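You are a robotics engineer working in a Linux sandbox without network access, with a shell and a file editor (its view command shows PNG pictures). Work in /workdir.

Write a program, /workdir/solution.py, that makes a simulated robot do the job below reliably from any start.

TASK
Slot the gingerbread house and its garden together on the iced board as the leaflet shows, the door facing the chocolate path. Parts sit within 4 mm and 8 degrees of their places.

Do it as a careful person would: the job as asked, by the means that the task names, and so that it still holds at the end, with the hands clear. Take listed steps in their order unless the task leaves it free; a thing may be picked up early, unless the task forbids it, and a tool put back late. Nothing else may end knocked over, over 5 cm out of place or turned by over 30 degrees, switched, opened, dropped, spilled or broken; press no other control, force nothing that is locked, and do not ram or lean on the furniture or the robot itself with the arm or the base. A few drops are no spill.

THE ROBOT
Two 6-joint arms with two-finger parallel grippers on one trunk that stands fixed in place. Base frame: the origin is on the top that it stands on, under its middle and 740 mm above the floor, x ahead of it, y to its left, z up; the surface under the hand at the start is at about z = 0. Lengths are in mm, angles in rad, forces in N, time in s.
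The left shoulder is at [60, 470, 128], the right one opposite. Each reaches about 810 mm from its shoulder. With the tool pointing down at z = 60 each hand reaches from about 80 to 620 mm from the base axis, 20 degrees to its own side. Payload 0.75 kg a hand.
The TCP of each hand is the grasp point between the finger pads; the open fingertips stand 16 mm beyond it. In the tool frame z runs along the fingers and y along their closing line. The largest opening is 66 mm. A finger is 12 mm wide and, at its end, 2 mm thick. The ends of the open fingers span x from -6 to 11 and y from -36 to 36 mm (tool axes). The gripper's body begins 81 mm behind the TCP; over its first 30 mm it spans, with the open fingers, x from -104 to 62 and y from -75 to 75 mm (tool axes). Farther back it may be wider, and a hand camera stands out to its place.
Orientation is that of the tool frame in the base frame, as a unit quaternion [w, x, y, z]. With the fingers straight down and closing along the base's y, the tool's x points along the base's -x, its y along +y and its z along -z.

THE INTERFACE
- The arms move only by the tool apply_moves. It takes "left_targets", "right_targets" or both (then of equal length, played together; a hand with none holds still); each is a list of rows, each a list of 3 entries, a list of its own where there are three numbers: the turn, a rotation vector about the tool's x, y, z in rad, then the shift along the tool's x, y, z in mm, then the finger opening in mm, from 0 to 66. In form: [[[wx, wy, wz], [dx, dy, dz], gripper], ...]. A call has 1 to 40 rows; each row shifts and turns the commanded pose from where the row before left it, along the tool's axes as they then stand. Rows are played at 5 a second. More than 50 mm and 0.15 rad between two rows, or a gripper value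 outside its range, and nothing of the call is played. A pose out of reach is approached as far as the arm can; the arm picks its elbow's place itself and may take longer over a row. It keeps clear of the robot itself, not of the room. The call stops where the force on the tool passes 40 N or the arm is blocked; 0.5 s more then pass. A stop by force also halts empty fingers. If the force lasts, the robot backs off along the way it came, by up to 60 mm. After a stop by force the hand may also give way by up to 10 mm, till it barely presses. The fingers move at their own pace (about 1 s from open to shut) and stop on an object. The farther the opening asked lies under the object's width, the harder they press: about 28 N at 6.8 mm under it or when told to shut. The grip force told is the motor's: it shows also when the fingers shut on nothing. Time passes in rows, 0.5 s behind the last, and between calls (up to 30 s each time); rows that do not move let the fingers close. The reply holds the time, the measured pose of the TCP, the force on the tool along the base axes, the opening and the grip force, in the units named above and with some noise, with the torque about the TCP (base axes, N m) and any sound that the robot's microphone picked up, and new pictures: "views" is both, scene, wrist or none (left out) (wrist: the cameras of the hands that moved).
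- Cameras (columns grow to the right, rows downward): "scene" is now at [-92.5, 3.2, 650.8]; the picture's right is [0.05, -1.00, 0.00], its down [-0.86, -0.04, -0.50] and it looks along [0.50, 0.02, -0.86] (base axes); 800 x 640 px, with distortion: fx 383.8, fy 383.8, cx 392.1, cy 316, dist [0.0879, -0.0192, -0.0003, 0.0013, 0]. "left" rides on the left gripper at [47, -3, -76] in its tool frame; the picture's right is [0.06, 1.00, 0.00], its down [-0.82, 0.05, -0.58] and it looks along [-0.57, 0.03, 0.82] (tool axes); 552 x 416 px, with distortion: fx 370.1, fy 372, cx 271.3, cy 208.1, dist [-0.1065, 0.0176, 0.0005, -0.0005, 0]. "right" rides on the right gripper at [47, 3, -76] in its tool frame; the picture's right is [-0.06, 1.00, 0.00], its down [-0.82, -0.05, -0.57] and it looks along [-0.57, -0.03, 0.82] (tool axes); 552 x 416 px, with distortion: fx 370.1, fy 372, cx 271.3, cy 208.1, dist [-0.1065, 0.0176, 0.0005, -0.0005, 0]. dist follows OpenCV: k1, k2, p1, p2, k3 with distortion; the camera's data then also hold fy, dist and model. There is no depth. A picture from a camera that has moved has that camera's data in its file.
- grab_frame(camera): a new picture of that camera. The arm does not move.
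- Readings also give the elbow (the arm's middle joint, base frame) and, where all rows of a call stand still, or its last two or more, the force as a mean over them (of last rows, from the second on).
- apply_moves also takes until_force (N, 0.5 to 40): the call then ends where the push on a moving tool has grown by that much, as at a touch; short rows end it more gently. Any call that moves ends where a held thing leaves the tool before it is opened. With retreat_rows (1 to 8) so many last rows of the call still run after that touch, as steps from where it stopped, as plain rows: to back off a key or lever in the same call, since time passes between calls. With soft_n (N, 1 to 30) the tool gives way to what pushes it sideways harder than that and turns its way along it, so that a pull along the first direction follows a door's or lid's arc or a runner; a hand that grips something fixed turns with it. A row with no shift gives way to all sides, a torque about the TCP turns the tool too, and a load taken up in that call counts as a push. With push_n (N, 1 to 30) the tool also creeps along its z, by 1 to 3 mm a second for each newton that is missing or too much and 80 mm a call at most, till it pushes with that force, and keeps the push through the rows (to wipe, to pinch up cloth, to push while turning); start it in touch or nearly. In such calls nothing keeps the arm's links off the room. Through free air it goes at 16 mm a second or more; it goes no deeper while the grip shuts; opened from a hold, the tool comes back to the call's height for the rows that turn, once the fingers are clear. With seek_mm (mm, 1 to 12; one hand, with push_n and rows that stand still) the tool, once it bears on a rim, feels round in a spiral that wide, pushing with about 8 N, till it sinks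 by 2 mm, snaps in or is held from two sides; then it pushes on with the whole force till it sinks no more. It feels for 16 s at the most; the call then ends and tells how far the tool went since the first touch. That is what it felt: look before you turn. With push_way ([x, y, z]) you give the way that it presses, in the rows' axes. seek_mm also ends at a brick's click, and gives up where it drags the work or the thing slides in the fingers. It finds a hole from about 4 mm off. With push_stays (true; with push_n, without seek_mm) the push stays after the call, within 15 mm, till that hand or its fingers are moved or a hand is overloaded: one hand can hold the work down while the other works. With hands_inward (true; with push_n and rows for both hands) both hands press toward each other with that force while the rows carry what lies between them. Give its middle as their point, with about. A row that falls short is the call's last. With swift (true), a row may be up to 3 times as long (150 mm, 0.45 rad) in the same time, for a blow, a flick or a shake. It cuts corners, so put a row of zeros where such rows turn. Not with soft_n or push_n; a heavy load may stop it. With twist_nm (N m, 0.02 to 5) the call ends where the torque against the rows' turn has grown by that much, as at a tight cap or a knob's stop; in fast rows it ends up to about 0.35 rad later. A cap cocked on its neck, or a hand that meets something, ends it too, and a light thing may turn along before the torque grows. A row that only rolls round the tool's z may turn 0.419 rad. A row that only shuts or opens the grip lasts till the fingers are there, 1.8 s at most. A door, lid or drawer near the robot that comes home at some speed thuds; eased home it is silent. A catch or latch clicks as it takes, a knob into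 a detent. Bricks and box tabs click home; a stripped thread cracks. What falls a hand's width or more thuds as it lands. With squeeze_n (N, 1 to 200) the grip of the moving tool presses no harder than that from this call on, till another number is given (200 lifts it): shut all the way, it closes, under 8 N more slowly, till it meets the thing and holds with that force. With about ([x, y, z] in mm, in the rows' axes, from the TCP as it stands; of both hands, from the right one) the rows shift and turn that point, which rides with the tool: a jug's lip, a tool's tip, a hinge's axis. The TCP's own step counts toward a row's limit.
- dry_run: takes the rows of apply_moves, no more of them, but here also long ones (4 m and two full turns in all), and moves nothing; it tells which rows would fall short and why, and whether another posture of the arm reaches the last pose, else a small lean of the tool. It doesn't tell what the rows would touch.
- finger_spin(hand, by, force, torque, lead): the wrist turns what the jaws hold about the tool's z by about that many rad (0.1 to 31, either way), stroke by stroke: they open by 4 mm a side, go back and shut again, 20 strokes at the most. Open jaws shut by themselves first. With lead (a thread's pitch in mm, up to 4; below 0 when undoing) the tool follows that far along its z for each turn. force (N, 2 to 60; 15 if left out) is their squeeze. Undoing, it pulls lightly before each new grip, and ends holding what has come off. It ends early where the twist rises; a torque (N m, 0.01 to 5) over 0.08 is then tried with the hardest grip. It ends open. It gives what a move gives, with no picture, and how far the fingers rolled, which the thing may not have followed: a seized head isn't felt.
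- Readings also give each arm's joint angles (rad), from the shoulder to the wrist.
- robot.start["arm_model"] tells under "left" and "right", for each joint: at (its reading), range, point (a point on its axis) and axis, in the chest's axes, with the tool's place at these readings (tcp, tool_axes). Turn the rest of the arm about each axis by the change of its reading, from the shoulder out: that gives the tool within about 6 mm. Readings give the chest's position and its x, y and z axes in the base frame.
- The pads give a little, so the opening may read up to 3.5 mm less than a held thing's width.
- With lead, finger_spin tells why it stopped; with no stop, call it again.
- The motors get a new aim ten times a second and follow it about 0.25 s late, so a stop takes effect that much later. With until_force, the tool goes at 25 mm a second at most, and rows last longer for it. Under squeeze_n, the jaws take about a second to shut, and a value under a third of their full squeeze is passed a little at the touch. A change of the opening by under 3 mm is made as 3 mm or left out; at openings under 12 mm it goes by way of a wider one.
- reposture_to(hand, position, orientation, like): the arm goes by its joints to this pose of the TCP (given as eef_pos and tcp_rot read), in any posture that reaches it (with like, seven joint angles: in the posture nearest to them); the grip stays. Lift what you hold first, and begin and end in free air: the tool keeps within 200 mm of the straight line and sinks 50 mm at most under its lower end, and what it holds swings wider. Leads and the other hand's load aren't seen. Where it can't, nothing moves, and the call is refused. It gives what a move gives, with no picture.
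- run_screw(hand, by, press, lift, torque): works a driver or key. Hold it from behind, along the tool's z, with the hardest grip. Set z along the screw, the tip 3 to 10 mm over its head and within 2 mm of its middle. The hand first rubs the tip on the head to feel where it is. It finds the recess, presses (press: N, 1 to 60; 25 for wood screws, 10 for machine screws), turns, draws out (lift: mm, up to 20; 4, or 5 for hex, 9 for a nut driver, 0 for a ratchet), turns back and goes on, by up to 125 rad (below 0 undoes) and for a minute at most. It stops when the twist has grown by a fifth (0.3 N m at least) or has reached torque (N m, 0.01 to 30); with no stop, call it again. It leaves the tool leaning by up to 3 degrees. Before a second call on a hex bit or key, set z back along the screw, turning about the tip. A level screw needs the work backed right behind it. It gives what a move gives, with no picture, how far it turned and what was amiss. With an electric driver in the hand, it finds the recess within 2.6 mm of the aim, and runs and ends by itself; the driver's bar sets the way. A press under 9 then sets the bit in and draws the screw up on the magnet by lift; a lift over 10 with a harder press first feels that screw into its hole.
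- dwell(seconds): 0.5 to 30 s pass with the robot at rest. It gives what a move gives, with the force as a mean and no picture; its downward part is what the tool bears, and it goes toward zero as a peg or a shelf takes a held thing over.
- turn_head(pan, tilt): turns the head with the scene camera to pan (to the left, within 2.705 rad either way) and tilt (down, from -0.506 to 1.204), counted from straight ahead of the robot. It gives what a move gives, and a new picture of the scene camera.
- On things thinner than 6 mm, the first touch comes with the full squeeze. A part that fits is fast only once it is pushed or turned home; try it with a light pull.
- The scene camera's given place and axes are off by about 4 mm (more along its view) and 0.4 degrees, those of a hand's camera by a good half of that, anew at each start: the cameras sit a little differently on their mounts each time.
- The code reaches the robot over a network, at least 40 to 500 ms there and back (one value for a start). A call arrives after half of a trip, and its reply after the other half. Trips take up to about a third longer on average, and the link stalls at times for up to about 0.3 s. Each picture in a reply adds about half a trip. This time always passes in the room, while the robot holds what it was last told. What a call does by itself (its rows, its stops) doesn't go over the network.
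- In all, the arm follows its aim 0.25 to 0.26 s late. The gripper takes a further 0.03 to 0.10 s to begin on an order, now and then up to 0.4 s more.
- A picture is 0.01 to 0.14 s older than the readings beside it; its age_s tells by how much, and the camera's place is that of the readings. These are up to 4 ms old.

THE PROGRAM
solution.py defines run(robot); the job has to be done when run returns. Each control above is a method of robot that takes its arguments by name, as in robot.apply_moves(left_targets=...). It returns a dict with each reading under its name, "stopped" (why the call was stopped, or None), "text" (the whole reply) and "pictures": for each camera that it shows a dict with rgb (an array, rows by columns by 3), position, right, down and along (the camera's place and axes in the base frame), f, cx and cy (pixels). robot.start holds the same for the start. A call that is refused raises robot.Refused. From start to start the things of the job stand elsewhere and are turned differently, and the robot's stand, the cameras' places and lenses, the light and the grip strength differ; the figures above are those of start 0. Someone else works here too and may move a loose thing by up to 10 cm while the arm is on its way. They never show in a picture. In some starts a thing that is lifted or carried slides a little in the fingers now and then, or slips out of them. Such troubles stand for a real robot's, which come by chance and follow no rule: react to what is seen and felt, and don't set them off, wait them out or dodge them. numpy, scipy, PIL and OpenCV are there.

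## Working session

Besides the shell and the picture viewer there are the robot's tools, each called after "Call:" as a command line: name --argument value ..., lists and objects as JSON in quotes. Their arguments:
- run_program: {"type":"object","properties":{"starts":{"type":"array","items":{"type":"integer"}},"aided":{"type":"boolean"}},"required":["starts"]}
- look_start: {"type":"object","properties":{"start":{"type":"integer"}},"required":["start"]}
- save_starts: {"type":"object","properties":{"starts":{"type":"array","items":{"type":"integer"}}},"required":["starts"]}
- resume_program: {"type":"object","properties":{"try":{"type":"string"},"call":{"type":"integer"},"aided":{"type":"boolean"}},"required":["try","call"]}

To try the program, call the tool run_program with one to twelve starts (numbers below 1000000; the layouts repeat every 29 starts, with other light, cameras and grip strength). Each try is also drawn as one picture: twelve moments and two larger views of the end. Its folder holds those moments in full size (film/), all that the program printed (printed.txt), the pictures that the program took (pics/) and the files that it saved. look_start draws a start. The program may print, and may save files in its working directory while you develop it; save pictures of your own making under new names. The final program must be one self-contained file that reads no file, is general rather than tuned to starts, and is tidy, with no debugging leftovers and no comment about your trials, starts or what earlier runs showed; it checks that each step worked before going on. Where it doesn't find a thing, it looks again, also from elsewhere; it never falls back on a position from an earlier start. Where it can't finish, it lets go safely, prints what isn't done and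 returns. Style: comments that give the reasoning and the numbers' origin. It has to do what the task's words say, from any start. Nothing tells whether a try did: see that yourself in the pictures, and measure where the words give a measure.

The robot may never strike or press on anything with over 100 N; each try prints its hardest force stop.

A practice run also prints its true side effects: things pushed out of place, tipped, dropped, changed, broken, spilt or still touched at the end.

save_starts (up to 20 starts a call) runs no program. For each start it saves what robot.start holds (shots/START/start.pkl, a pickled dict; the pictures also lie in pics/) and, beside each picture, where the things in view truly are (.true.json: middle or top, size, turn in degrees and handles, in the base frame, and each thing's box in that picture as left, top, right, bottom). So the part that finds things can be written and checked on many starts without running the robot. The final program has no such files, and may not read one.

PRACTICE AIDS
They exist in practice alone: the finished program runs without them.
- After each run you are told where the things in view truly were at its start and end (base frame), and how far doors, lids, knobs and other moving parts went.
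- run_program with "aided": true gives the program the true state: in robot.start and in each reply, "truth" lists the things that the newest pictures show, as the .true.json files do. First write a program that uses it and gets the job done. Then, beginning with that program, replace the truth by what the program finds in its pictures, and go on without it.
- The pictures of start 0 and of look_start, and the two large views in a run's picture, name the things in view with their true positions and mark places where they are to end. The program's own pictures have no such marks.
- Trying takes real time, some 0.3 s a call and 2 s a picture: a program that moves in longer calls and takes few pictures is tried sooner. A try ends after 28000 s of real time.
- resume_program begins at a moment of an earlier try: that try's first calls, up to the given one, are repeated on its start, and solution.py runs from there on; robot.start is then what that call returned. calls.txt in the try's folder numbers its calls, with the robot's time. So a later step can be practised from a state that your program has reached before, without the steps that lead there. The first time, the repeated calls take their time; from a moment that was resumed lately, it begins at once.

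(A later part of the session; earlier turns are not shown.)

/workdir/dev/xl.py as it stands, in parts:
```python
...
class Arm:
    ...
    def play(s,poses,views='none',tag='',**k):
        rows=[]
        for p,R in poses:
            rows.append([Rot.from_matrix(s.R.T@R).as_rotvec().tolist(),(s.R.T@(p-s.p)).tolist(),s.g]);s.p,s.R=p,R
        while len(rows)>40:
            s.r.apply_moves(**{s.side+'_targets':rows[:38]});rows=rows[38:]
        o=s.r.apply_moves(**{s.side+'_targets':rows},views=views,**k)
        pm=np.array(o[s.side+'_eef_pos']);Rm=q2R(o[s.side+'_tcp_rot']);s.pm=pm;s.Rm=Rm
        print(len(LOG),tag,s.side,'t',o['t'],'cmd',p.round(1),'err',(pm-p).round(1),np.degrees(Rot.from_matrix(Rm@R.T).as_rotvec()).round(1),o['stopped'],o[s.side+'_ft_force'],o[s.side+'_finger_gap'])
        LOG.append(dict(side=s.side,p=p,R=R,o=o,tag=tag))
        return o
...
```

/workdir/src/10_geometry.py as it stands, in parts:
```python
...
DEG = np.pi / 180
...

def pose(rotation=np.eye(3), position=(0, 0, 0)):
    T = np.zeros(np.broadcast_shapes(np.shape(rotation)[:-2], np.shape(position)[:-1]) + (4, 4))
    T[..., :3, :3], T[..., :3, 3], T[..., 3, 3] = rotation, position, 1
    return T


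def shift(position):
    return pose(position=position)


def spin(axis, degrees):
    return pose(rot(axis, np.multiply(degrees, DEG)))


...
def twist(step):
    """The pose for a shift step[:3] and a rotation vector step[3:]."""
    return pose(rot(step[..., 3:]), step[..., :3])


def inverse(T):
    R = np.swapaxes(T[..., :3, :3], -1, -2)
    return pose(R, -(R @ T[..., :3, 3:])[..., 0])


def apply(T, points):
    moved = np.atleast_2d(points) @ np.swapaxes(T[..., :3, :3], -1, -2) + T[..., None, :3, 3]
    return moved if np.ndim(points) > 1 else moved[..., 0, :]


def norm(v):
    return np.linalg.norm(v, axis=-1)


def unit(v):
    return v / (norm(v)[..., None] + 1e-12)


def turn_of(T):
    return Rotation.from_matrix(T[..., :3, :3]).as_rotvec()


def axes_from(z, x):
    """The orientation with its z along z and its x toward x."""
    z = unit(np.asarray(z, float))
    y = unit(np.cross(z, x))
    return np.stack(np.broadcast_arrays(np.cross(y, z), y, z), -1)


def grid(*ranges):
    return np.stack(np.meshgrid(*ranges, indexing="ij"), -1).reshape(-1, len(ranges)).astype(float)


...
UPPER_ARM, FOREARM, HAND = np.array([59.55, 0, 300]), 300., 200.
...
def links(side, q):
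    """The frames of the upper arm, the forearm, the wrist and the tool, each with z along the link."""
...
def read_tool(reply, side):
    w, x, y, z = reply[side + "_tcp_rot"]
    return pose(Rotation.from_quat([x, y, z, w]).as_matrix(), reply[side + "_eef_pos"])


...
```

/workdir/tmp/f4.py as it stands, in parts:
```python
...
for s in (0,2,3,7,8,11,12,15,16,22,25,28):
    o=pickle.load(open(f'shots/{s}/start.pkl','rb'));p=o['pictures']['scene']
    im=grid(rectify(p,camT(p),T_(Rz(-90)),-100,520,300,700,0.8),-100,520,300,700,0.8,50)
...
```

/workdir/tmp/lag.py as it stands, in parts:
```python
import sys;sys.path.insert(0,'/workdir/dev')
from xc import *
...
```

View /workdir/tmp/m.png

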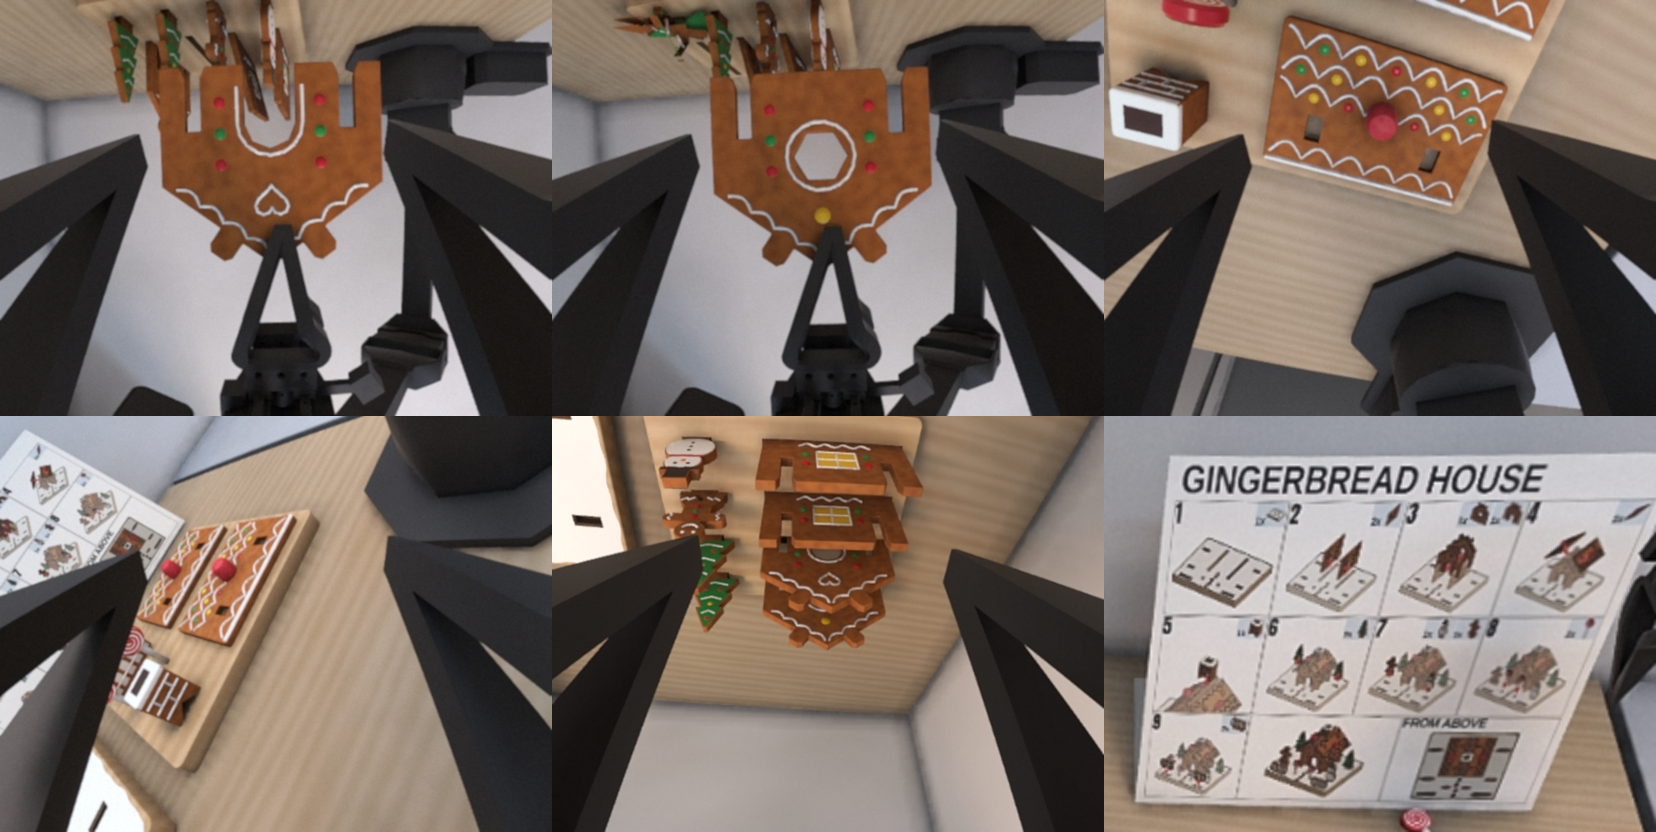

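```bash
cd /workdir; cat > src/20_shapes.py <<'EOF'
# --------------------------------------------------------------------------- shapes
# One model serves for seeing and for keeping clear. A shape has solids, which hide things
# and can be run into, and marks: points on the colour edges that a camera finds on it.

BROWN, WHITE, RED, GREEN = range(4)
# Seen from outside, a mark's colour lies to the left of "along". The mark counts where "face"
# is turned to the camera by at least "least" (a cosine) and "back" is turned away, which makes
# it an outline. Piped icing is a tube, so its edge lies "radius" beside the point.
MARK = np.dtype([("point", float, 3), ("along", float, 3), ("face", float, 3), ("back", float, 3),
                 ("least", float), ("radius", float), ("colour", int)])
MARK_SPACING = 4.0


def rectangle(x0, x1, z0, z1):
    return np.array([(x0, z0), (x1, z0), (x1, z1), (x0, z1)], float)


def arc(x, z, radius, first, last, count):
    angles = np.linspace(first, last, count) * DEG
    return np.column_stack([x + radius * np.cos(angles), z + radius * np.sin(angles)])


def circle(x, z, radius, count=20):
    return arc(x, z, radius, 0, 360, count + 1)[:-1]


def mirrored(*pieces):
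    """A whole outline from its right half, which is given from the bottom up."""
    half = np.vstack(pieces)
    return np.vstack([half, half[half[:, 0] > 1e-6][::-1] * (-1, 1)])


def closed(outline):
    return np.vstack([outline, outline[:1]])


def along_path(path, y):
    """Evenly spread points on a path in the x-z plane at depth y, and its direction at each."""
    path = np.insert(np.asarray(path, float), 1, y, axis=1)
    steps = np.diff(path, axis=0)
    ends = np.cumsum(norm(steps))
    count = max(1, round(ends[-1] / MARK_SPACING))
    run = (np.arange(count) + 0.5) * ends[-1] / count
    leg = np.searchsorted(ends, run)
    way = unit(steps[leg])
    return path[leg + 1] - way * (ends[leg] - run)[:, None], way


class Profile:
    """The signed distance from a flat outline with holes, tabulated every half millimetre."""

    def __init__(self, outlines):
        self.origin = outlines[0].min(0) - 30
        size = np.ceil(2 * (outlines[0].max(0) + 30 - self.origin)).astype(int)
        inside = np.zeros(size[::-1], np.uint8)
        cv2.fillPoly(inside, [np.round(32 * (o - self.origin)).astype(np.int32) for o in outlines], 1, shift=4)
        outer, inner = (cv2.distanceTransform(m, cv2.DIST_L2, cv2.DIST_MASK_PRECISE) for m in (1 - inside, inside))
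        self.table = (outer - np.maximum(inner - 1, 0)).T / 2

    def distance(self, points):
        index = np.clip(2 * (points - self.origin) + 0.5, 0, np.array(self.table.shape) - 1).astype(int)
        return self.table[index[..., 0], index[..., 1]]


class Solid:
    """A box, cut down to an outline seen from the front (x, z) and one seen from the side (y, z)."""

    def __init__(self, low, high, front=None, side=None):
        self.middle, self.half = np.add(high, low) / 2, np.subtract(high, low) / 2
        self.profiles = [(Profile(o), axes) for o, axes in ((front, [0, 2]), (side, [1, 2])) if o is not None]

    def distance(self, points):
        out = np.abs(points - self.middle) - self.half
        d = norm(np.maximum(out, 0)) + np.minimum(out.max(-1), 0)
        for profile, axes in self.profiles:
            d = np.maximum(d, profile.distance(points[..., axes]))
        return d

    def hides(self, points, eye, margin):
        """Which of the sight lines from points to eye pass within margin of this solid."""
        rays = eye - points + 1e-9
        a, b = ((self.middle + s * (self.half + margin) - points) / rays for s in (-1, 1))
        enter, leave = np.minimum(a, b).max(1).clip(0), np.maximum(a, b).min(1).clip(None, 1)
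        hit = enter < leave
        if self.profiles and hit.any():
            run = np.linspace(enter[hit], leave[hit], 12)[..., None]
            hit[hit] = (self.distance(points[hit] + run * rays[hit]) <= margin + 1e-6).any(0)
        return hit


class Shape:
    """Drawn in the x-z plane, with y for the thickness; frame places what is drawn next."""

    def __init__(self, frame=np.eye(4)):
        self.frame, self.solids, self.marks = frame, [], np.zeros(0, MARK)
        self.skin = np.zeros((0, 3))

    def mark(self, point, along, face, back, colour, least=0.0, radius=0.0):
        new = np.zeros(len(point), MARK)
        new["point"], new["along"], new["face"], new["back"] = point, along, face, back
        new["colour"], new["least"], new["radius"] = colour, least, radius
        self.marks = np.concatenate([self.marks, moved_marks(new, self.frame)])

    def block(self, low, high, front=None):
        self.solids.append((Solid(low, high, front), self.frame))
        return self

    def plate(self, outline, y0=-4.0, y1=4.0, colour=BROWN, holes=()):
        """A slab with this anticlockwise outline; biscuit is 8 mm thick."""
        (x0, z0), (x1, z1) = outline.min(0), outline.max(0)
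        self.block((x0, y0, z0), (x1, y1, z1), [outline, *holes])
        inner = grid(np.arange(x0 + 6, x1, 12), [y0, y1], np.arange(z0 + 6, z1, 12))
        skin = [inner[self.solids[-1][0].distance(inner) < 0.1]]
        for ring in [outline] + [hole[::-1] for hole in holes]:
            for y, face in ((y0, -Y), (y1, Y)):
                point, way = along_path(closed(ring), y)
                out = np.cross(Y, way)
                self.mark(point, np.cross(face, out), face, out, colour)
                self.mark(point, np.cross(out, face), out, face, colour)
                skin += [point[::2], np.insert(ring, 1, y, axis=1)[::1 + len(ring) // 40]]
            ways = unit(np.insert(np.diff(closed(ring), axis=0), 1, 0, axis=1))
            ys = np.arange(y0 + MARK_SPACING / 2, y1, MARK_SPACING)
            for (x, z), before, after in zip(ring, np.roll(ways, 1, 0), ways):
                if np.cross(after, before)[1] > 0.01:
                    point = grid([x], ys, [z])
                    self.mark(point, -Y, np.cross(Y, before), np.cross(Y, after), colour)
                    self.mark(point, Y, np.cross(Y, after), np.cross(Y, before), colour)
        self.skin = np.vstack([self.skin, apply(self.frame, np.vstack(skin))])
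        return self

    def paint(self, path, colour, depths=(-4.0, 4.0)):
        """The edge of a patch that lies to the left of path, on the faces at these depths."""
        for y in depths:
            point, way = along_path(path, y)
            self.mark(point, -np.sign(y) * way, np.sign(y) * Y, 0, colour, least=0.25)
        return self

    def icing(self, path, radius=1.2, depths=(-4.4, 4.4)):
        for y, sense in itertools.product(depths, (-1, 1)):
            point, way = along_path(path, y)
            self.mark(point, sense * way, np.sign(y) * Y, 0, WHITE, least=0.25 * (y != 0), radius=radius)
        return self


def moved_marks(marks, T):
    marks = marks.copy()
    marks["point"] = apply(T, marks["point"])
    for field in ("along", "face", "back"):
        marks[field] = marks[field] @ T[:3, :3].T
    return marks


# --------------------------------------------------------------------------- the kit
# Sizes were measured in close, rectified pictures of each part. A part's origin is the
# middle of its foot; except for the roof panel, each looks the same from both sides.

SLOPE = 36.0                # degrees of the roof
APEX = 117.0                # height of a gable
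FLAT = spin(X, -90)         # lays a drawing down, so that its z becomes y and its -y is up


def wall_shape():
    shape = Shape().plate(mirrored([(62, 0), (62, 92), (47.3, 92), (44.6, 84), (44.6, 48.5), (35.4, 48.5),
                                    (35.4, 84), (32.7, 92)]))
    x = np.arange(-31, 31.1, 1)
    shape.icing(np.column_stack([x, 21 + 3 * np.cos(2 * np.pi * x / 15.5)]))
    return shape.paint(closed(rectangle(-17.2, 17.2, 34.8, 67.2)), WHITE, (-4.4, 4.4))


def gable_shape(door):
    def under_apex(down, out):
        c, s = np.cos(SLOPE * DEG), np.sin(SLOPE * DEG)
        return np.column_stack([down * c + out * s, APEX - down * s + out * c])

    peg = under_apex(30.9 + np.array([8, 8, 4.5, -4.5, -8, -8]), np.array([0, 10, 16, 16, 10, 0]))
    side = [(37.7, 0), (40.4, 8), (40.4, 38), (49.6, 38), (49.6, 8), (52.3, 0), (65, 0), (65, 69.8), *peg, (0, APEX)]
    if door:
        shape = Shape().plate(mirrored(arc(0, 33.5, 15, 90, 0, 5), [(15, 0)], side))
        shape.icing(np.vstack([[(19, 12)], arc(0, 34, 19, 0, 180, 13), [(-19, 12)]]))
    else:
        shape = Shape().plate(mirrored(side), holes=[circle(0, 50, 15.5, 6)])
        shape.icing(closed(circle(0, 50, 20)))
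    return shape


def roof_shape():
    """Its origin is under the middle of the ridge edge; x runs down the slope and z out of it."""
    shape = Shape(FLAT).plate(rectangle(0, 92, -70, 70), -8, 0,
                              holes=[rectangle(21, 39.3, y - 4.9, y + 4.9) for y in (-40, 40)])
    shape.plate(circle(50, 0, 10), -28, -8, RED)
    y = np.arange(-66.6, 66.7, 1.11)
    for cusp, crest, phase in ((7, 17.5, 0), (48.5, 58.3, 11.1), (63, 73.3, 0), (78.3, 88.3, 11.1)):
        row = np.column_stack([cusp + (crest - cusp) * np.abs(np.sin(np.pi * (y - phase) / 22.2)), y])
        shape.icing(row, depths=[-8.4])
    return shape


def chimney_shape():
    shape = Shape().plate(mirrored([(0, 10.5), (15.2, 0), (19, 0), (19, 41.5)]), -14, 14)
    for z in (15.7, 25.7, 35.7):
        shape.icing([(-17, z), (17, z)], 0.8, (-14.2, 14.2))
    shape.frame = FLAT
    shape.plate(rectangle(-19, 19, -14, 14), -46, -41.5, WHITE)
    return shape.paint(closed(rectangle(-11, 11, -7, 7))[::-1], WHITE, [-46])


def tree_shape():
    tiers = [(25, 20.3), (12.7, 44.3), (20, 44.3), (9, 66.3), (14.3, 66.3), (0, 95)]
    shape = Shape().plate(mirrored([(12, 0), (12, 20.3)], tiers))
    shape.paint(closed(mirrored([(23.4, 21.3), (11.1, 45.3), (18.4, 45.3), (7.4, 67.3), (12.7, 67.3), (0, 92.8)])), GREEN)
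    return shape.icing([(-14.7, 31.7), (0, 27.7), (14.7, 31.7)]).icing([(-10.7, 54.7), (0, 50.7), (10.7, 54.7)])


def snowman_shape():
    shape = Shape().plate(mirrored([(12, 0)], arc(0, 34, 20.8, -54.8, 58, 10), arc(0, 62, 14.8, -30, 42, 6),
                                   [(15, 72), (15, 76.7), (9, 76.7), (9, 91)]))
    for radius, z, first, last in ((19.8, 34, -90, 50), (13.8, 62, -35, 45)):
        shape.paint(arc(0, z, radius, first, last, 12), WHITE)
        shape.paint(arc(0, z, radius, 180 - last, 180 - first, 12), WHITE)
    return shape.paint(closed(rectangle(-12.5, 12.5, 49.7, 53.3)), RED)


def man_shape():
    shape = Shape().plate(mirrored([(12, 0), (12, 12.3), (21.8, 12.3), (21.8, 20), (20, 22), (12.3, 41), (12.3, 52.3)],
                                   arc(21, 58.7, 6.3, -90, 90, 5), [(6, 65)], arc(0, 79.2, 12.3, -60, 90, 9)),
                          holes=[np.array([(-6, 20.5), (6, 20.5), (0, 30.5)])])
    for sense in (-1, 1):
        shape.icing(np.multiply([(5.5, 24.7), (10.5, 28.7), (13, 25), (18, 30)], (sense, 1)), 1.0)
    return shape


def lollipop_shape():
    shape = Shape().plate(circle(0, 58, 15, 28), -4.5, 4.5, RED).block((-3.25, -3.25, 0), (3.25, 3.25, 44))
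    shape.skin = np.vstack([shape.skin, grid([-2.3, 2.3], [-2.3, 2.3], np.arange(0, 43, 7))])
    shape.icing([(0, 0), (0, 42)], 3.25, [0])
    for way in (X, -X):
        shape.mark(grid([-1, 1], [0], [0]), way, np.cross(Z, way), 0, WHITE, least=0.5)
    return shape


def fence_shape():
    tips = [(x, 42 if step % 2 else 50) for step, x in enumerate(np.arange(0, 37, 7.2))][::-1]
    shape = Shape().plate(mirrored([(26, 0), (26, 12.3), (36, 12.3)], tips))
    for x in np.arange(-2, 3) * 14.4:
        shape.paint(closed(mirrored([(4.9, 14.5), (4.9, 42), (0, 47.3)]) + (x, 0)), WHITE)
    return shape


# The board's origin is on the table under its middle; the chocolate path runs toward -y.
BOARD_TOP, SLOT_DEPTH = 26.0, 12.0


def board_shape():
    shape = Shape().block((-150, -120, 0), (150, 120, BOARD_TOP))
    shape.frame = FLAT
    for sense in (-1, 1):
        for x, y, width, length in ((45, 35, 12.6, 129), (116, 60, 29, 12.5), (112, -45, 29, 12.5), (98, -100, 57, 12.6)):
            mouth = rectangle(-width / 2, width / 2, -length / 2, length / 2) + (sense * x, y)
            shape.paint(closed(mouth)[::-1], WHITE, [-BOARD_TOP])
        shape.paint(closed(circle(sense * 36, -75, 5.7))[::-1], WHITE, [-BOARD_TOP])
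    for x, y in ((0, -26), (2, -46), (-2, -66), (2, -86), (0, -105)):
        shape.paint(closed(circle(x, y, 6.9))[::-1], WHITE, [-BOARD_TOP - 0.5])
    return shape


def stand_shape(x0, x1, y0, y1):
    """The rack or the tray: an 18 mm wooden slab, a little lighter than the shaded table round it."""
    shape = Shape().block((x0, y0, 0), (x1, y1, 18))
    shape.frame = FLAT
    corners = closed(rectangle(x0, x1, y0, y1))
    for a, b in zip(corners, corners[1:]):
        shape.paint([a + 12 * unit(b - a), b - 12 * unit(b - a)], WHITE, [-18])
    return shape


EOF
cat > src/25_hand.py <<'EOF'
# --------------------------------------------------------------------------- the robot's body
# Rows of z, x from, x to, y from, y to in the tool's axes, from the task's figures and from
# pictures that each hand took of the other. A finger's y counts from its inner face.

FINGER = [(16, 0, 10.5, 0, 2), (0, -6, 14, 0, 8.7), (-48, -30, 30, 0, 28), (-81, -30, 30, 0, 28)]
PALM = [[(-76, -30, 30, -75, 75), (-105, -30, 30, -75, 75)],        # the fingers' rail
        [(-77, 44, 62, -22, 22), (-100, 30, 66, -22, 22)],          # the camera
        [(-95, -100, -30, -22, 22), (-142, -118, -30, -22, 22)],    # the block opposite
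        [(-105, -42, 30, -35, 35), (-165, -42, 30, -35, 35)]]       # the motor
PINCH = np.array([5.0, 0, 9])       # the fingers' faces meet at a slight angle, so they hold near their tips
LINK_RADIUS = 48.0


def loft(rows):
    """The solid for such rows, and balls (x, y, z, radius) on its skin: fine at the fingertips, coarser behind."""
    z, x0, x1, y0, y1 = np.array(rows, float)[::-1].T
    front, side = (np.column_stack([np.r_[b, a[::-1]], np.r_[z, z[::-1]]]) for a, b in ((x0, x1), (y0, y1)))
    solid = Solid((x0.min(), y0.min(), z[0]), (x1.max(), y1.max(), z[-1]), [front], [side])
    balls, height = [], z[-1]
    while True:
        spacing = min(3.5 + 0.12 * (16 - height), 16)
        a, b, c, d = (np.interp(height, z, v) for v in (x0, x1, y0, y1))
        layer = grid(np.linspace(a, b, round((b - a) / spacing + 0.4) + 1),
                     np.linspace(c, d, round((d - c) / spacing + 0.4) + 1), [height], [0.4 * (spacing - 3.5)])
        rim = np.isin(layer[:, 0], (a, b)) | np.isin(layer[:, 1], (c, d))
        balls.append(layer[rim | (height == z[-1])])
        if height == z[0]:
            return solid, np.vstack(balls)
        height = max(height - spacing, z[0])


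FINGER_SOLID, FINGER_BALLS = loft(FINGER)
PALM_SOLIDS, PALM_BALLS = zip(*map(loft, PALM))
LINK_SOLIDS = [Solid((-40, -45, -30), (100, 45, 340)), Solid((-42, -45, -35), (42, 45, 335)),
               Solid((-42, -45, -35), (42, 45, 50))]
LINK_BALLS = [np.linspace(UPPER_ARM / 2, UPPER_ARM, 4), np.linspace(0 * Z, FOREARM * Z, 8)[1:], np.array([35 * Z])]


def finger_frames(opening):
    return [np.diag([1., sense, 1, 1]) @ shift(opening / 2 * Y) for sense in (1, -1)]


def hand_solids(tool, opening):
    return [(FINGER_SOLID, tool @ f) for f in finger_frames(opening)] + [(solid, tool) for solid in PALM_SOLIDS]


def hand_balls(opening):
    fingers = [np.column_stack([apply(f, FINGER_BALLS[:, :3]), FINGER_BALLS[:, 3]]) for f in finger_frames(opening)]
    return np.vstack(fingers + list(PALM_BALLS))


def arm_solids(side, q, opening):
    *frames, tool = links(side, q)
    return list(zip(LINK_SOLIDS, frames)) + hand_solids(tool, opening)


EOF
cat > src/30_vision.py <<'EOF'
# --------------------------------------------------------------------------- seeing

class Thing:
    """A shape at a pose. It rides along with its parent: the board, a stand or a hand."""

    def __init__(self, name, shape, T=np.eye(4), parent=None):
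        self.name, self.shape, self.parent = name, shape, parent
        self.T = T

    @property
    def T(self):
        return self.local if self.parent is None else self.parent.T @ self.local

    @T.setter
    def T(self, T):
        self.local = T if self.parent is None else inverse(self.parent.T) @ T

    def ride(self, parent):
        T, self.parent = self.T, parent
        self.T = T

    def carriers(self):
        return [self] + (self.parent.carriers() if isinstance(self.parent, Thing) else [])

    def solids(self, T=None):
        T = self.T if T is None else T
        return [(solid, T @ frame) for solid, frame in self.shape.solids]

    def middle(self):
        points = self.shape.marks["point"]
        return apply(self.T, (points.min(0) + points.max(0)) / 2)


def solids_of(things):
    return [solid for thing in things for solid in thing.solids()]


def hidden(points, eye, solids, margin):
    result = np.zeros(len(points), bool)
    for solid, T in solids:
        back = inverse(T)
        result |= solid.hides(apply(back, points), apply(back, eye), margin)
    return result


def camera_pose(picture):
    return pose(axes_from(picture["along"], picture["right"]), picture["position"])


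class Camera:
    """A pinhole camera at the pose T, and the robot's solids as they then stand."""

    def __init__(self, picture, T, robot_solids):
        self.T, self.size = T, np.array(picture["rgb"].shape[1::-1])
        self.focal, self.centre = np.array([picture["f"], picture["fy"]]), np.array([picture["cx"], picture["cy"]])
        self.robot = [(solid, inverse(T) @ frame) for solid, frame in robot_solids]

    def pixels(self, points):
        """Of points in the camera's own axes."""
        return points[..., :2] / np.maximum(points[..., 2:], 1) * self.focal + self.centre

    def sees(self, points, solids, border=6):
        local = apply(inverse(self.T), points)
        uv = self.pixels(local)
        seen = (local[:, 2] > 30) & (uv > border).all(1) & (uv < self.size - border).all(1)
        seen[seen] = ~hidden(local[seen], np.zeros(3), self.robot, 1.5)
        seen[seen] = ~hidden(points[seen], self.T[:3, 3], solids, 0.5)
        return seen

    def visible_marks(self, thing, others):
        """Those of the thing's marks that should show, in its own axes."""
        marks, eye = thing.shape.marks, apply(inverse(thing.T), self.T[:3, 3])
        rays = unit(eye - marks["point"])
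        keep = ((marks["face"] * rays).sum(1) >= marks["least"]) & ((marks["back"] * rays).sum(1) <= 0)
        keep &= np.abs((marks["along"] * rays).sum(1)) < 0.95
        # Start each sight line clear of the surface that the mark lies on.
        starts = marks["point"] + rays * (2 + 2 * marks["radius"][:, None])
        keep[keep] = ~hidden(starts[keep], eye, thing.shape.solids, -0.6)
        keep[keep] = self.sees(apply(thing.T, starts[keep]), solids_of(t for t in others if t is not thing))
        return marks[keep]

    def edges(self, marks, T):
        """For marks on a thing at T: their pixels, the edges' outward normals, and px of that per mm of shift."""
        local = inverse(self.T) @ T
        points = apply(local, marks["point"])
        uv = self.pixels(points)
        way = unit(self.pixels(points + 0.1 * marks["along"] @ local[:3, :3].T) - uv)
        normal = way[:, ::-1] * (-1, 1)
        gain = normal * self.focal / points[:, 2:]
        gain = np.column_stack([gain, -(gain * points[:, :2]).sum(1) / points[:, 2]])
        return uv + normal * marks["radius"][:, None] * self.focal / points[:, 2:], normal, gain @ self.T[:3, :3].T


class View(Camera):
    """A picture, freed of its distortion."""

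    def __init__(self, picture, T, robot_solids):
        super().__init__(picture, T, robot_solids)
        K = np.array([[self.focal[0], 0, self.centre[0]], [0, self.focal[1], self.centre[1]], [0, 0, 1]])
        self.rgb = cv2.undistort(picture["rgb"], K, np.array(picture["dist"], float))
        r, g, b = cv2.split(cv2.GaussianBlur(self.rgb.astype(np.float32), (0, 0), 0.6))
        top, low = np.maximum(np.maximum(r, g), b) + 12, np.minimum(np.minimum(r, g), b) + 12
        # For each colour, a linear mix that falls at its edge, which places that edge without bias,
        # and a cue that does not depend on exposure and falls by about 1 there, which vouches for it.
        self.mixes = cv2.merge([0.3 * r - b, b, 0.5 * r - g, g - r])
        self.cues = cv2.merge([np.clip(1 - low / top, 0.3, 0.7) / 0.3, np.log(b + 12) / 0.5,
                               np.clip((r + b - 2 * g) / top, 0.2, 0.7) / 0.35, np.clip((g - r) / top, -0.15, 0.2) / 0.25])

    def match(self, marks, uv, normal, span):
        """Each mark's best edge within span px along its normal: how far off it is, and how clear (0 to 1)."""
        run = np.arange(-span - 2, span + 3)
        spots = (uv[:, None] + run[:, None] * normal[:, None]).astype(np.float32)
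        rows = np.arange(len(uv))
        mix, cue = (cv2.remap(image, spots, None, cv2.INTER_LINEAR, borderMode=cv2.BORDER_REPLICATE)[rows, :, marks["colour"]]
                    for image in (self.mixes, self.cues))
        fall = mix[:, :-2] - mix[:, 2:]
        before, here, after = fall[:, :-2], fall[:, 1:-1], fall[:, 2:]
        clear = np.clip(np.maximum(cue[:, :-4], cue[:, 1:-3]) - np.minimum(cue[:, 3:-1], cue[:, 4:]), 0, 1)
        clear = clear * ((here >= before) & (here > after) & (here > 5) & (clear > 0.25))
        best = (clear * np.exp(-(run[2:-2] / (span + 1)) ** 2)).argmax(1)
        before, here, after = before[rows, best], here[rows, best], after[rows, best]
        return run[2:-2][best] + 0.5 * (before - after) / np.minimum(before - 2 * here + after, -1e-6), clear[rows, best]

    def support(self, thing, others):
        """The share of the thing's visible marks that lie on a fitting edge, and how many are visible."""
        marks = self.visible_marks(thing, others)
        if not len(marks):
            return 0.0, 0
        offset, clear = self.match(marks, *self.edges(marks, thing.T)[:2], 2)
        return float(np.mean(np.minimum(2 * clear, 1) * np.exp(-(offset / 1.5) ** 2))), len(marks)

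    def contrast(self, marks, poses, reach):
        """For each pose, how well the colours reach mm to either side of the marks' edges agree with them."""
        local = (inverse(self.T) @ poses).astype(np.float32)
        R, eye = local[:, :3, :3], inverse(local)[:, :3, 3].astype(np.float32)
        point, along, face, back = (marks[field].T.astype(np.float32) for field in ("point", "along", "face", "back"))
        shows = ((eye @ face - (face * point).sum(0) >= marks["least"] * norm(eye)[:, None])
                 & (eye @ back <= (back * point).sum(0)))
        x, y, z = np.moveaxis(R @ point + local[:, :3, 3:], 1, 0)
        dx, dy, dz = np.moveaxis(R @ along, 1, 0)
        scale = np.float32(self.focal[0]) / np.maximum(z, 30)
        nx, ny = y * dz - z * dy, z * dx - x * dz
        length = np.hypot(nx, ny) + np.float32(1e-6)
        nx, ny = nx / length, ny / length
        radius = marks["radius"].astype(np.float32)
        cues = []
        for aside in (np.where(radius > 0, 0, -reach).astype(np.float32), radius + reach):
            u = np.clip((x + aside * nx) * scale + np.float32(self.centre[0] + 0.5), 0, self.size[0] - 1)
            v = np.clip((y + aside * ny) * scale + np.float32(self.centre[1] + 0.5), 0, self.size[1] - 1)
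            cues.append(self.cues[v.astype(np.int32), u.astype(np.int32), marks["colour"]])
        return (np.clip(cues[0] - cues[1], -0.3, 1) * shows).sum(1) / (shows.sum(1) + 3)


class Doubt:
    """How far a thing or a camera may be from where it is thought to be: standard deviations of
    shifts (mm) along and turns (degrees) about the axes of frame."""

    def __init__(self, subject, frame, shifts, turns):
        self.subject, self.frame = subject, frame
        self.sigma = np.r_[np.broadcast_to(shifts, 3), np.broadcast_to(turns, 3) * DEG]

    def slopes(self, camera, thing, points, gain):
        """Pixels by which these marks move for each of the six steps."""
        sense = -1 if self.subject is camera else self.subject in thing.carriers()
        R = self.frame[:3, :3]
        return sense * np.hstack([gain @ R, np.cross(points - self.frame[:3, 3], gain) @ R])


def fit(views, things, others, doubts, spans=(8, 5, 3, 2, 2)):
    """Moves the doubted things and cameras till the things' marks lie on the pictures' edges:
    Gauss-Newton with a narrowing search, in which edges that are far off count for little."""
    sigma = np.concatenate([doubt.sigma for doubt in doubts])
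    total = np.zeros(len(sigma))
    for stage, span in enumerate(spans):
        if stage % 2 == 0:
            seen = [(view, thing, view.visible_marks(thing, others)) for view in views for thing in things]
        slopes, offsets, clears = [np.zeros((0, len(sigma)))], [[]], [[]]
        for view, thing, marks in seen:
            if len(marks):
                uv, normal, gain = view.edges(marks, thing.T)
                offset, clear = view.match(marks, uv, normal, span)
                points = apply(thing.T, marks["point"])
                slopes.append(np.hstack([doubt.slopes(view, thing, points, gain) for doubt in doubts]))
                offsets.append(offset * (clear > 0))
                clears.append(clear)
        J, offset, clear = np.vstack(slopes), np.concatenate(offsets), np.concatenate(clears)
        step = np.zeros(len(sigma))
        for _ in range(6):
            weight = clear / (1 + ((offset - J @ step) / (0.45 * span)) ** 2) ** 2 / (0.5 * span) ** 2
            step = np.linalg.solve(J.T * weight @ J + np.diag(sigma ** -2), J.T @ (weight * offset) - total / sigma ** 2)
        total += step
        for doubt, part in zip(doubts, step.reshape(-1, 6)):
            doubt.subject.T = doubt.frame @ twist(part) @ inverse(doubt.frame) @ doubt.subject.T


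def best_poses(view, shape, poses, reach, count):
    """The few poses, unlike each other, that suit the picture best. More and more marks judge fewer and fewer."""
    marks = np.random.default_rng(0).permutation(shape.marks)
    for used, kept in ((70, 6000), (250, 600), (len(marks), 600)):
        if len(poses) > kept or used == len(marks):
            chunks = np.array_split(poses, 1 + len(poses) * used // 200000)
            scores = np.concatenate([view.contrast(marks[:used], chunk, reach) for chunk in chunks])
            poses = poses[np.argsort(-scores)[:kept]]
    chosen = []
    while len(poses) and len(chosen) < count:
        chosen.append(poses[0])
        corners = apply(poses, marks["point"][:20])
        poses = poses[norm(corners - corners[0]).mean(1) > 2.5 * reach]
    return chosen


EOF
cat > dev/lib.py <<'EOF'
import sys,pickle,glob,time,json
sys.path.insert(0,'/workdir/dev')
for f in sorted(glob.glob('/workdir/src/[1-8]*.py')): exec(compile(open(f).read(),f,'exec'))
np.set_printoptions(suppress=True,linewidth=200,precision=2)
def overlay(view,things,others=None,s=2,crop=None,robot=False):
    im=cv2.resize(view.rgb,None,fx=s,fy=s,interpolation=cv2.INTER_CUBIC)
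    for t in things:
        m=view.visible_marks(t,others if others is not None else things)
        if not len(m): continue
        uv,n,_=view.edges(m,t.T);off,cl=view.match(m,uv,n,2)
        for p,o,c in zip(uv,off,cl):
            col=(0,255,0) if c>0 and abs(o)<.8 else (255,255,0) if c>0 else (255,0,255)
            cv2.circle(im,tuple(np.round(((p+.5)*s-.5)*8).astype(int)),8,col,-1,cv2.LINE_AA,3)
    if robot:
        g=grid(np.arange(0,view.size[0],6),np.arange(0,view.size[1],6));P=np.c_[(g-view.centre)/view.focal,np.ones(len(g))]*900
        for p in g[hidden(P,np.zeros(3),view.robot,1.5)]: cv2.circle(im,tuple((p*s).astype(int)),1,(0,160,255),-1)
    if crop is not None:
        c=view.pixels(apply(inverse(view.T),crop[0]))*s;w,h=crop[1:]
        im=cv2.getRectSubPix(im,(w,h),(float(round(c[0]))+.5*(w%2==0),float(round(c[1]))+.5*(h%2==0)))
    return im
def montage(ims,n,path='/workdir/tmp/m.png'):
    h=max(i.shape[0] for i in ims);w=max(i.shape[1] for i in ims)
    ims=[cv2.copyMakeBorder(i,0,h-i.shape[0],0,w-i.shape[1],0) for i in ims]
    ims+=[ims[0]*0]*(-len(ims)%n)
    cv2.imwrite(path,np.vstack([np.hstack(ims[i:i+n]) for i in range(0,len(ims),n)])[...,::-1])
def label(im,t):
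    im=im.copy();cv2.putText(im,t,(4,16),0,.5,(0,0,0),3);cv2.putText(im,t,(4,16),0,.5,(255,255,0),1);return im
def logview(l):
    side=l['side'];p=l['o']['pictures'][side];o=l['o']
    rs=hand_solids(l['T'],o[side+'_finger_gap'])
    rs=hand_solids(l['Tc']@inverse(camera_pose(p))@read_tool(o,side),o[side+'_finger_gap'])
    if l.get('holder') is not None: rs+=hand_solids(l['holder'],o[('left' if side=='right' else 'right')+'_finger_gap'])
    return View(p,l['Tc'].copy(),rs)
def truth_of(o):
    t=o['truth'];return t['things'] if isinstance(t,dict) else t
EOF
cat > dev/t1.py <<'EOF'
from lib import *
L=pickle.load(open('runs/010_start21/log.pkl','rb'));M=pickle.load(open('runs/011_start21/log.pkl','rb'))
t0=time.time()
S=dict(wall=wall_shape(),door=gable_shape(True),window=gable_shape(False),tree=tree_shape(),snowman=snowman_shape(),man=man_shape(),fence=fence_shape(),lollipop=lollipop_shape(),chimney=chimney_shape(),panel=roof_shape())
print(time.time()-t0,{k:(len(s.marks),len(s.skin)) for k,s in S.items()},len(hand_balls(10)))
ims=[];out={}
for l in [L[49],L[75],L[123],M[34],M[60],M[84],M[113],M[132],M[156]]:
    n=l['tag'][5:];v=logview(l);sh=S[n];H=l['holder'];top=sh.skin[:,2].max()
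    base=H@shift(PINCH)@spin(X,180)
    g=grid(np.arange(-8,9,2),np.arange(-4,36,2),np.arange(-6,7,3),[-3,0,3])
    poses=base@spin(Y,g[:,2])@spin(X,g[:,3])@shift(np.c_[g[:,0],0*g[:,0],g[:,1]-top])
    t0=time.time();c=best_poses(v,sh,poses,1.5,1);t=Thing(n,sh,c[0])
    t1=time.time();fit([v],[t],[t],[Doubt(t,base,(3,1,3),(3,5,2))])
    d=inverse(base)@t.T
    print(n,v.support(t,[t]),round(t1-t0,2),round(time.time()-t1,2),d[:3,3],turn_of(d)/DEG)
    s=2 if n in('wall','door','window') else 3
    ims.append(overlay(v,[t],s=s,crop=(t.middle(),520,460),robot=True));out[n]=(v,t)
montage(ims,3)
EOF
python3 dev/t1.py
```

```text
0.07516193389892578 {'wall': (790, 326), 'door': (908, 364), 'window': (928, 412), 'tree': (492, 134), 'snowman': (492, 140), 'man': (500, 176), 'fence': (508, 144), 'lollipop': (232, 116), 'chimney': (502, 126), 'panel': (1228, 418)} 734
wall (0.0, 0) 0.08 0.01 [ -6.    -3.77 -71.9 ] [-3. -0.  0.]
door (0.0, 0) 0.08 0.01 [  -6.     -5.29 -100.86] [-3.  0.  0.]
window (0.0, 0) 0.07 0.01 [ -6.    -5.18 -98.86] [-3.  0.  0.]
tree (0.0, 0) 0.05 0.01 [  2.    -4.13 -78.89] [-3. -0. -0.]
snowman (0.0, 0) 0.05 0.01 [ -4.  -0. -79.] [0. 0. 0.]
man (0.0, 0) 0.05 0.01 [ -4.     3.71 -70.76] [3. 0. 0.]
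fence (0.0, 0) 0.04 0.01 [ -4.     1.88 -35.95] [ 3. -0.  0.]
lollipop (0.0, 0) 0.04 0.01 [ -6.76   2.77 -52.65] [ 3.    3.   -0.08]
chimney (0.0, 0) 0.05 0.01 [ -2.     1.47 -27.96] [ 3.  0. -0.]
```

View /workdir/tmp/m.png

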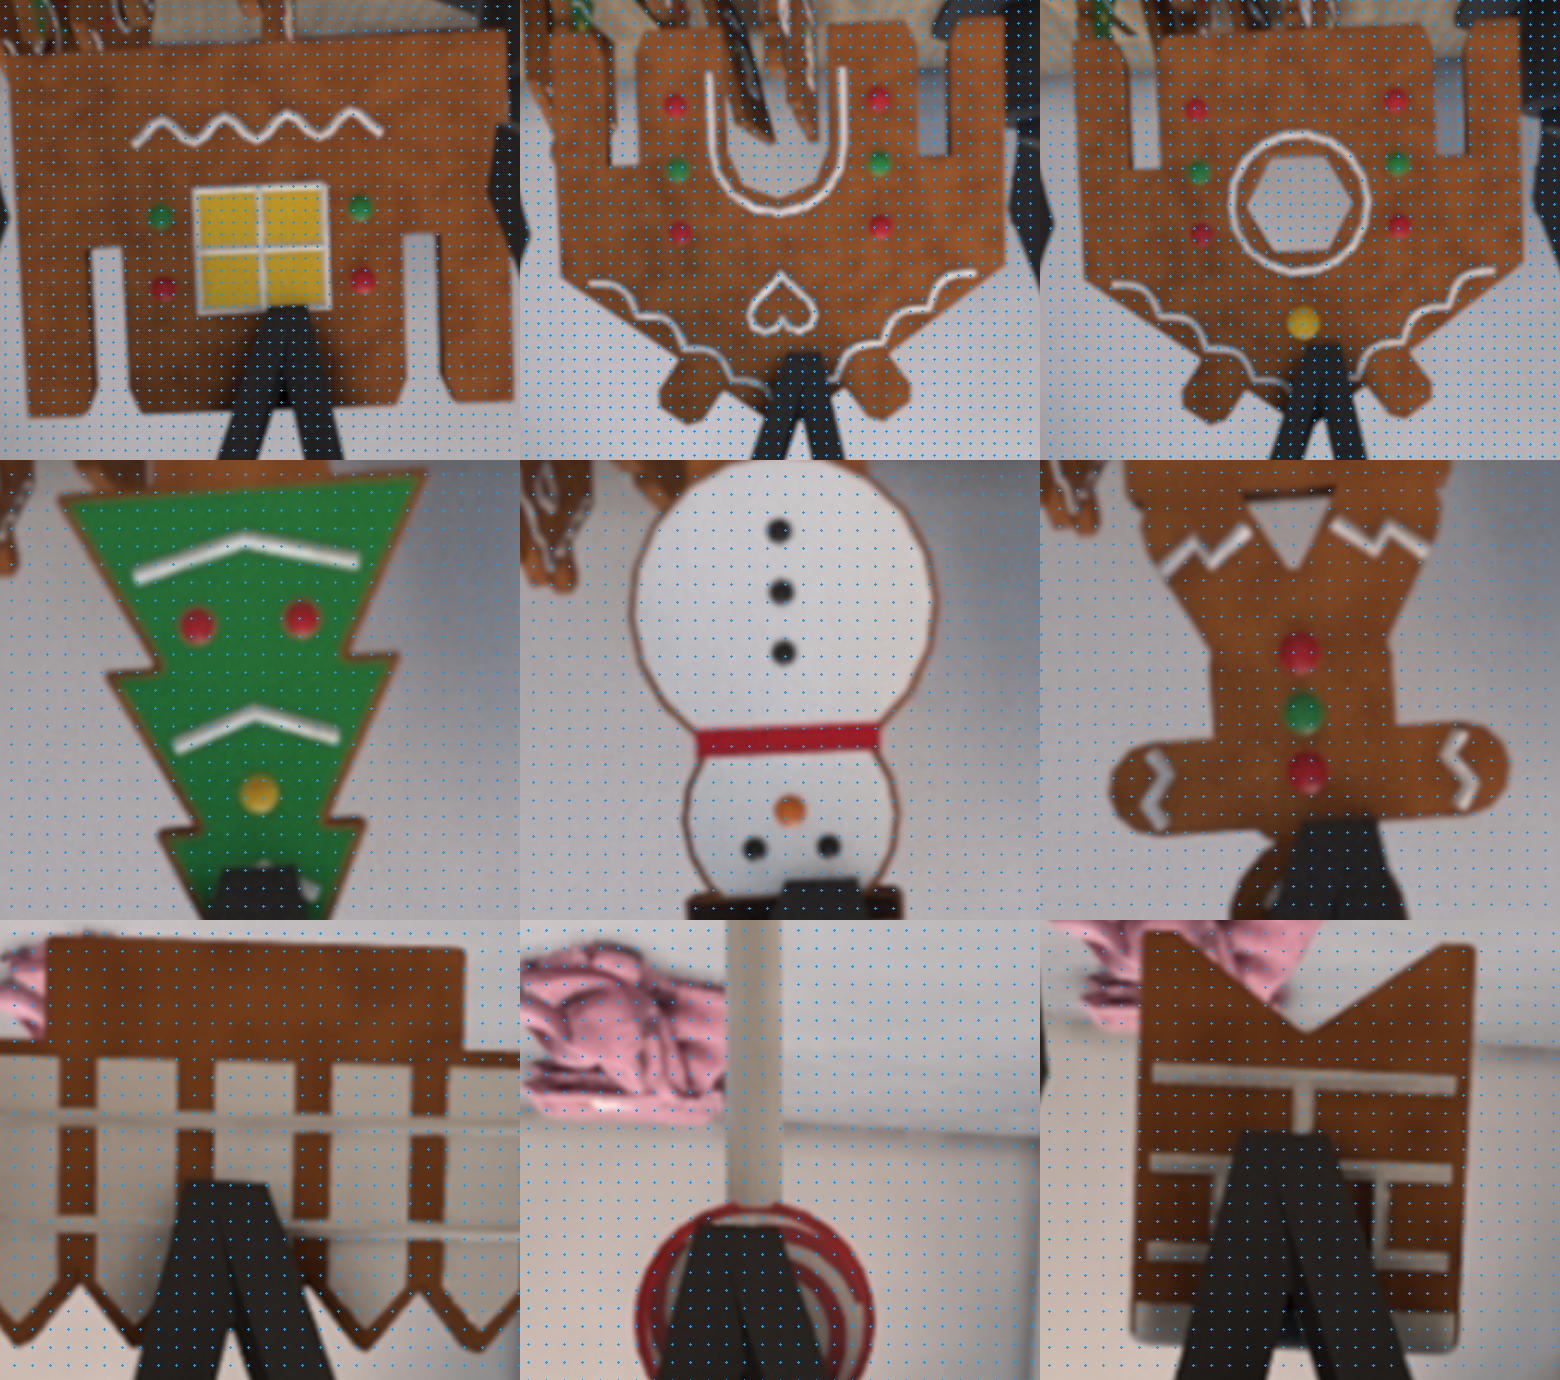

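```bash
cd /workdir; python3 - <<'EOF'
import re
p='src/20_shapes.py';s=open(p).read()
s=s.replace('''        """Which of the sight lines from points to eye pass within margin of this solid."""
        rays = eye - points + 1e-9
''','''        """Which of the sight lines from points to eye pass within margin of this solid. They
        end 20 mm early, since a hand's camera looks out of its own housing."""
        rays = eye - points - 20 * unit(eye - points) + 1e-9
''')
open(p,'w').write(s)
EOF
python3 dev/t1.py
```

```text
0.08148694038391113 {'wall': (790, 326), 'door': (908, 364), 'window': (928, 412), 'tree': (492, 134), 'snowman': (492, 140), 'man': (500, 176), 'fence': (508, 144), 'lollipop': (232, 116), 'chimney': (502, 126), 'panel': (1228, 418)} 734
wall (0.7988538992959255, 188) 0.08 0.01 [ -5.29  -0.74 -72.07] [-0.03 -0.36  0.49]
door (0.7430713121152682, 230) 0.08 0.01 [  -4.73   -1.08 -100.08] [-0.32 -1.04  0.27]
window (0.7655211756685709, 238) 0.1 0.01 [ -5.51  -2.47 -97.91] [-0.93 -0.22  0.5 ]
tree (0.6968863303909, 138) 0.07 0.01 [  0.38   0.17 -79.01] [-0.04  0.78 -0.35]
snowman (0.5511493553828335, 103) 0.04 0.01 [ -2.74   1.14 -78.06] [ 0.79 -0.57  0.13]
man (0.6661877702997218, 88) 0.04 0.01 [ -4.38   0.87 -71.51] [0.82 0.83 0.18]
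fence (0.9004535784718188, 118) 0.05 0.01 [ -2.3   -0.56 -35.71] [ 1.02 -1.74 -0.42]
lollipop (0.40199861858924174, 34) 0.03 0.01 [ -7.19   2.92 -52.17] [ 2.59  4.42 -0.32]
chimney (0.7273001280189663, 68) 0.04 0.01 [ -2.02   1.85 -28.07] [ 2.32 -0.5   0.01]
```

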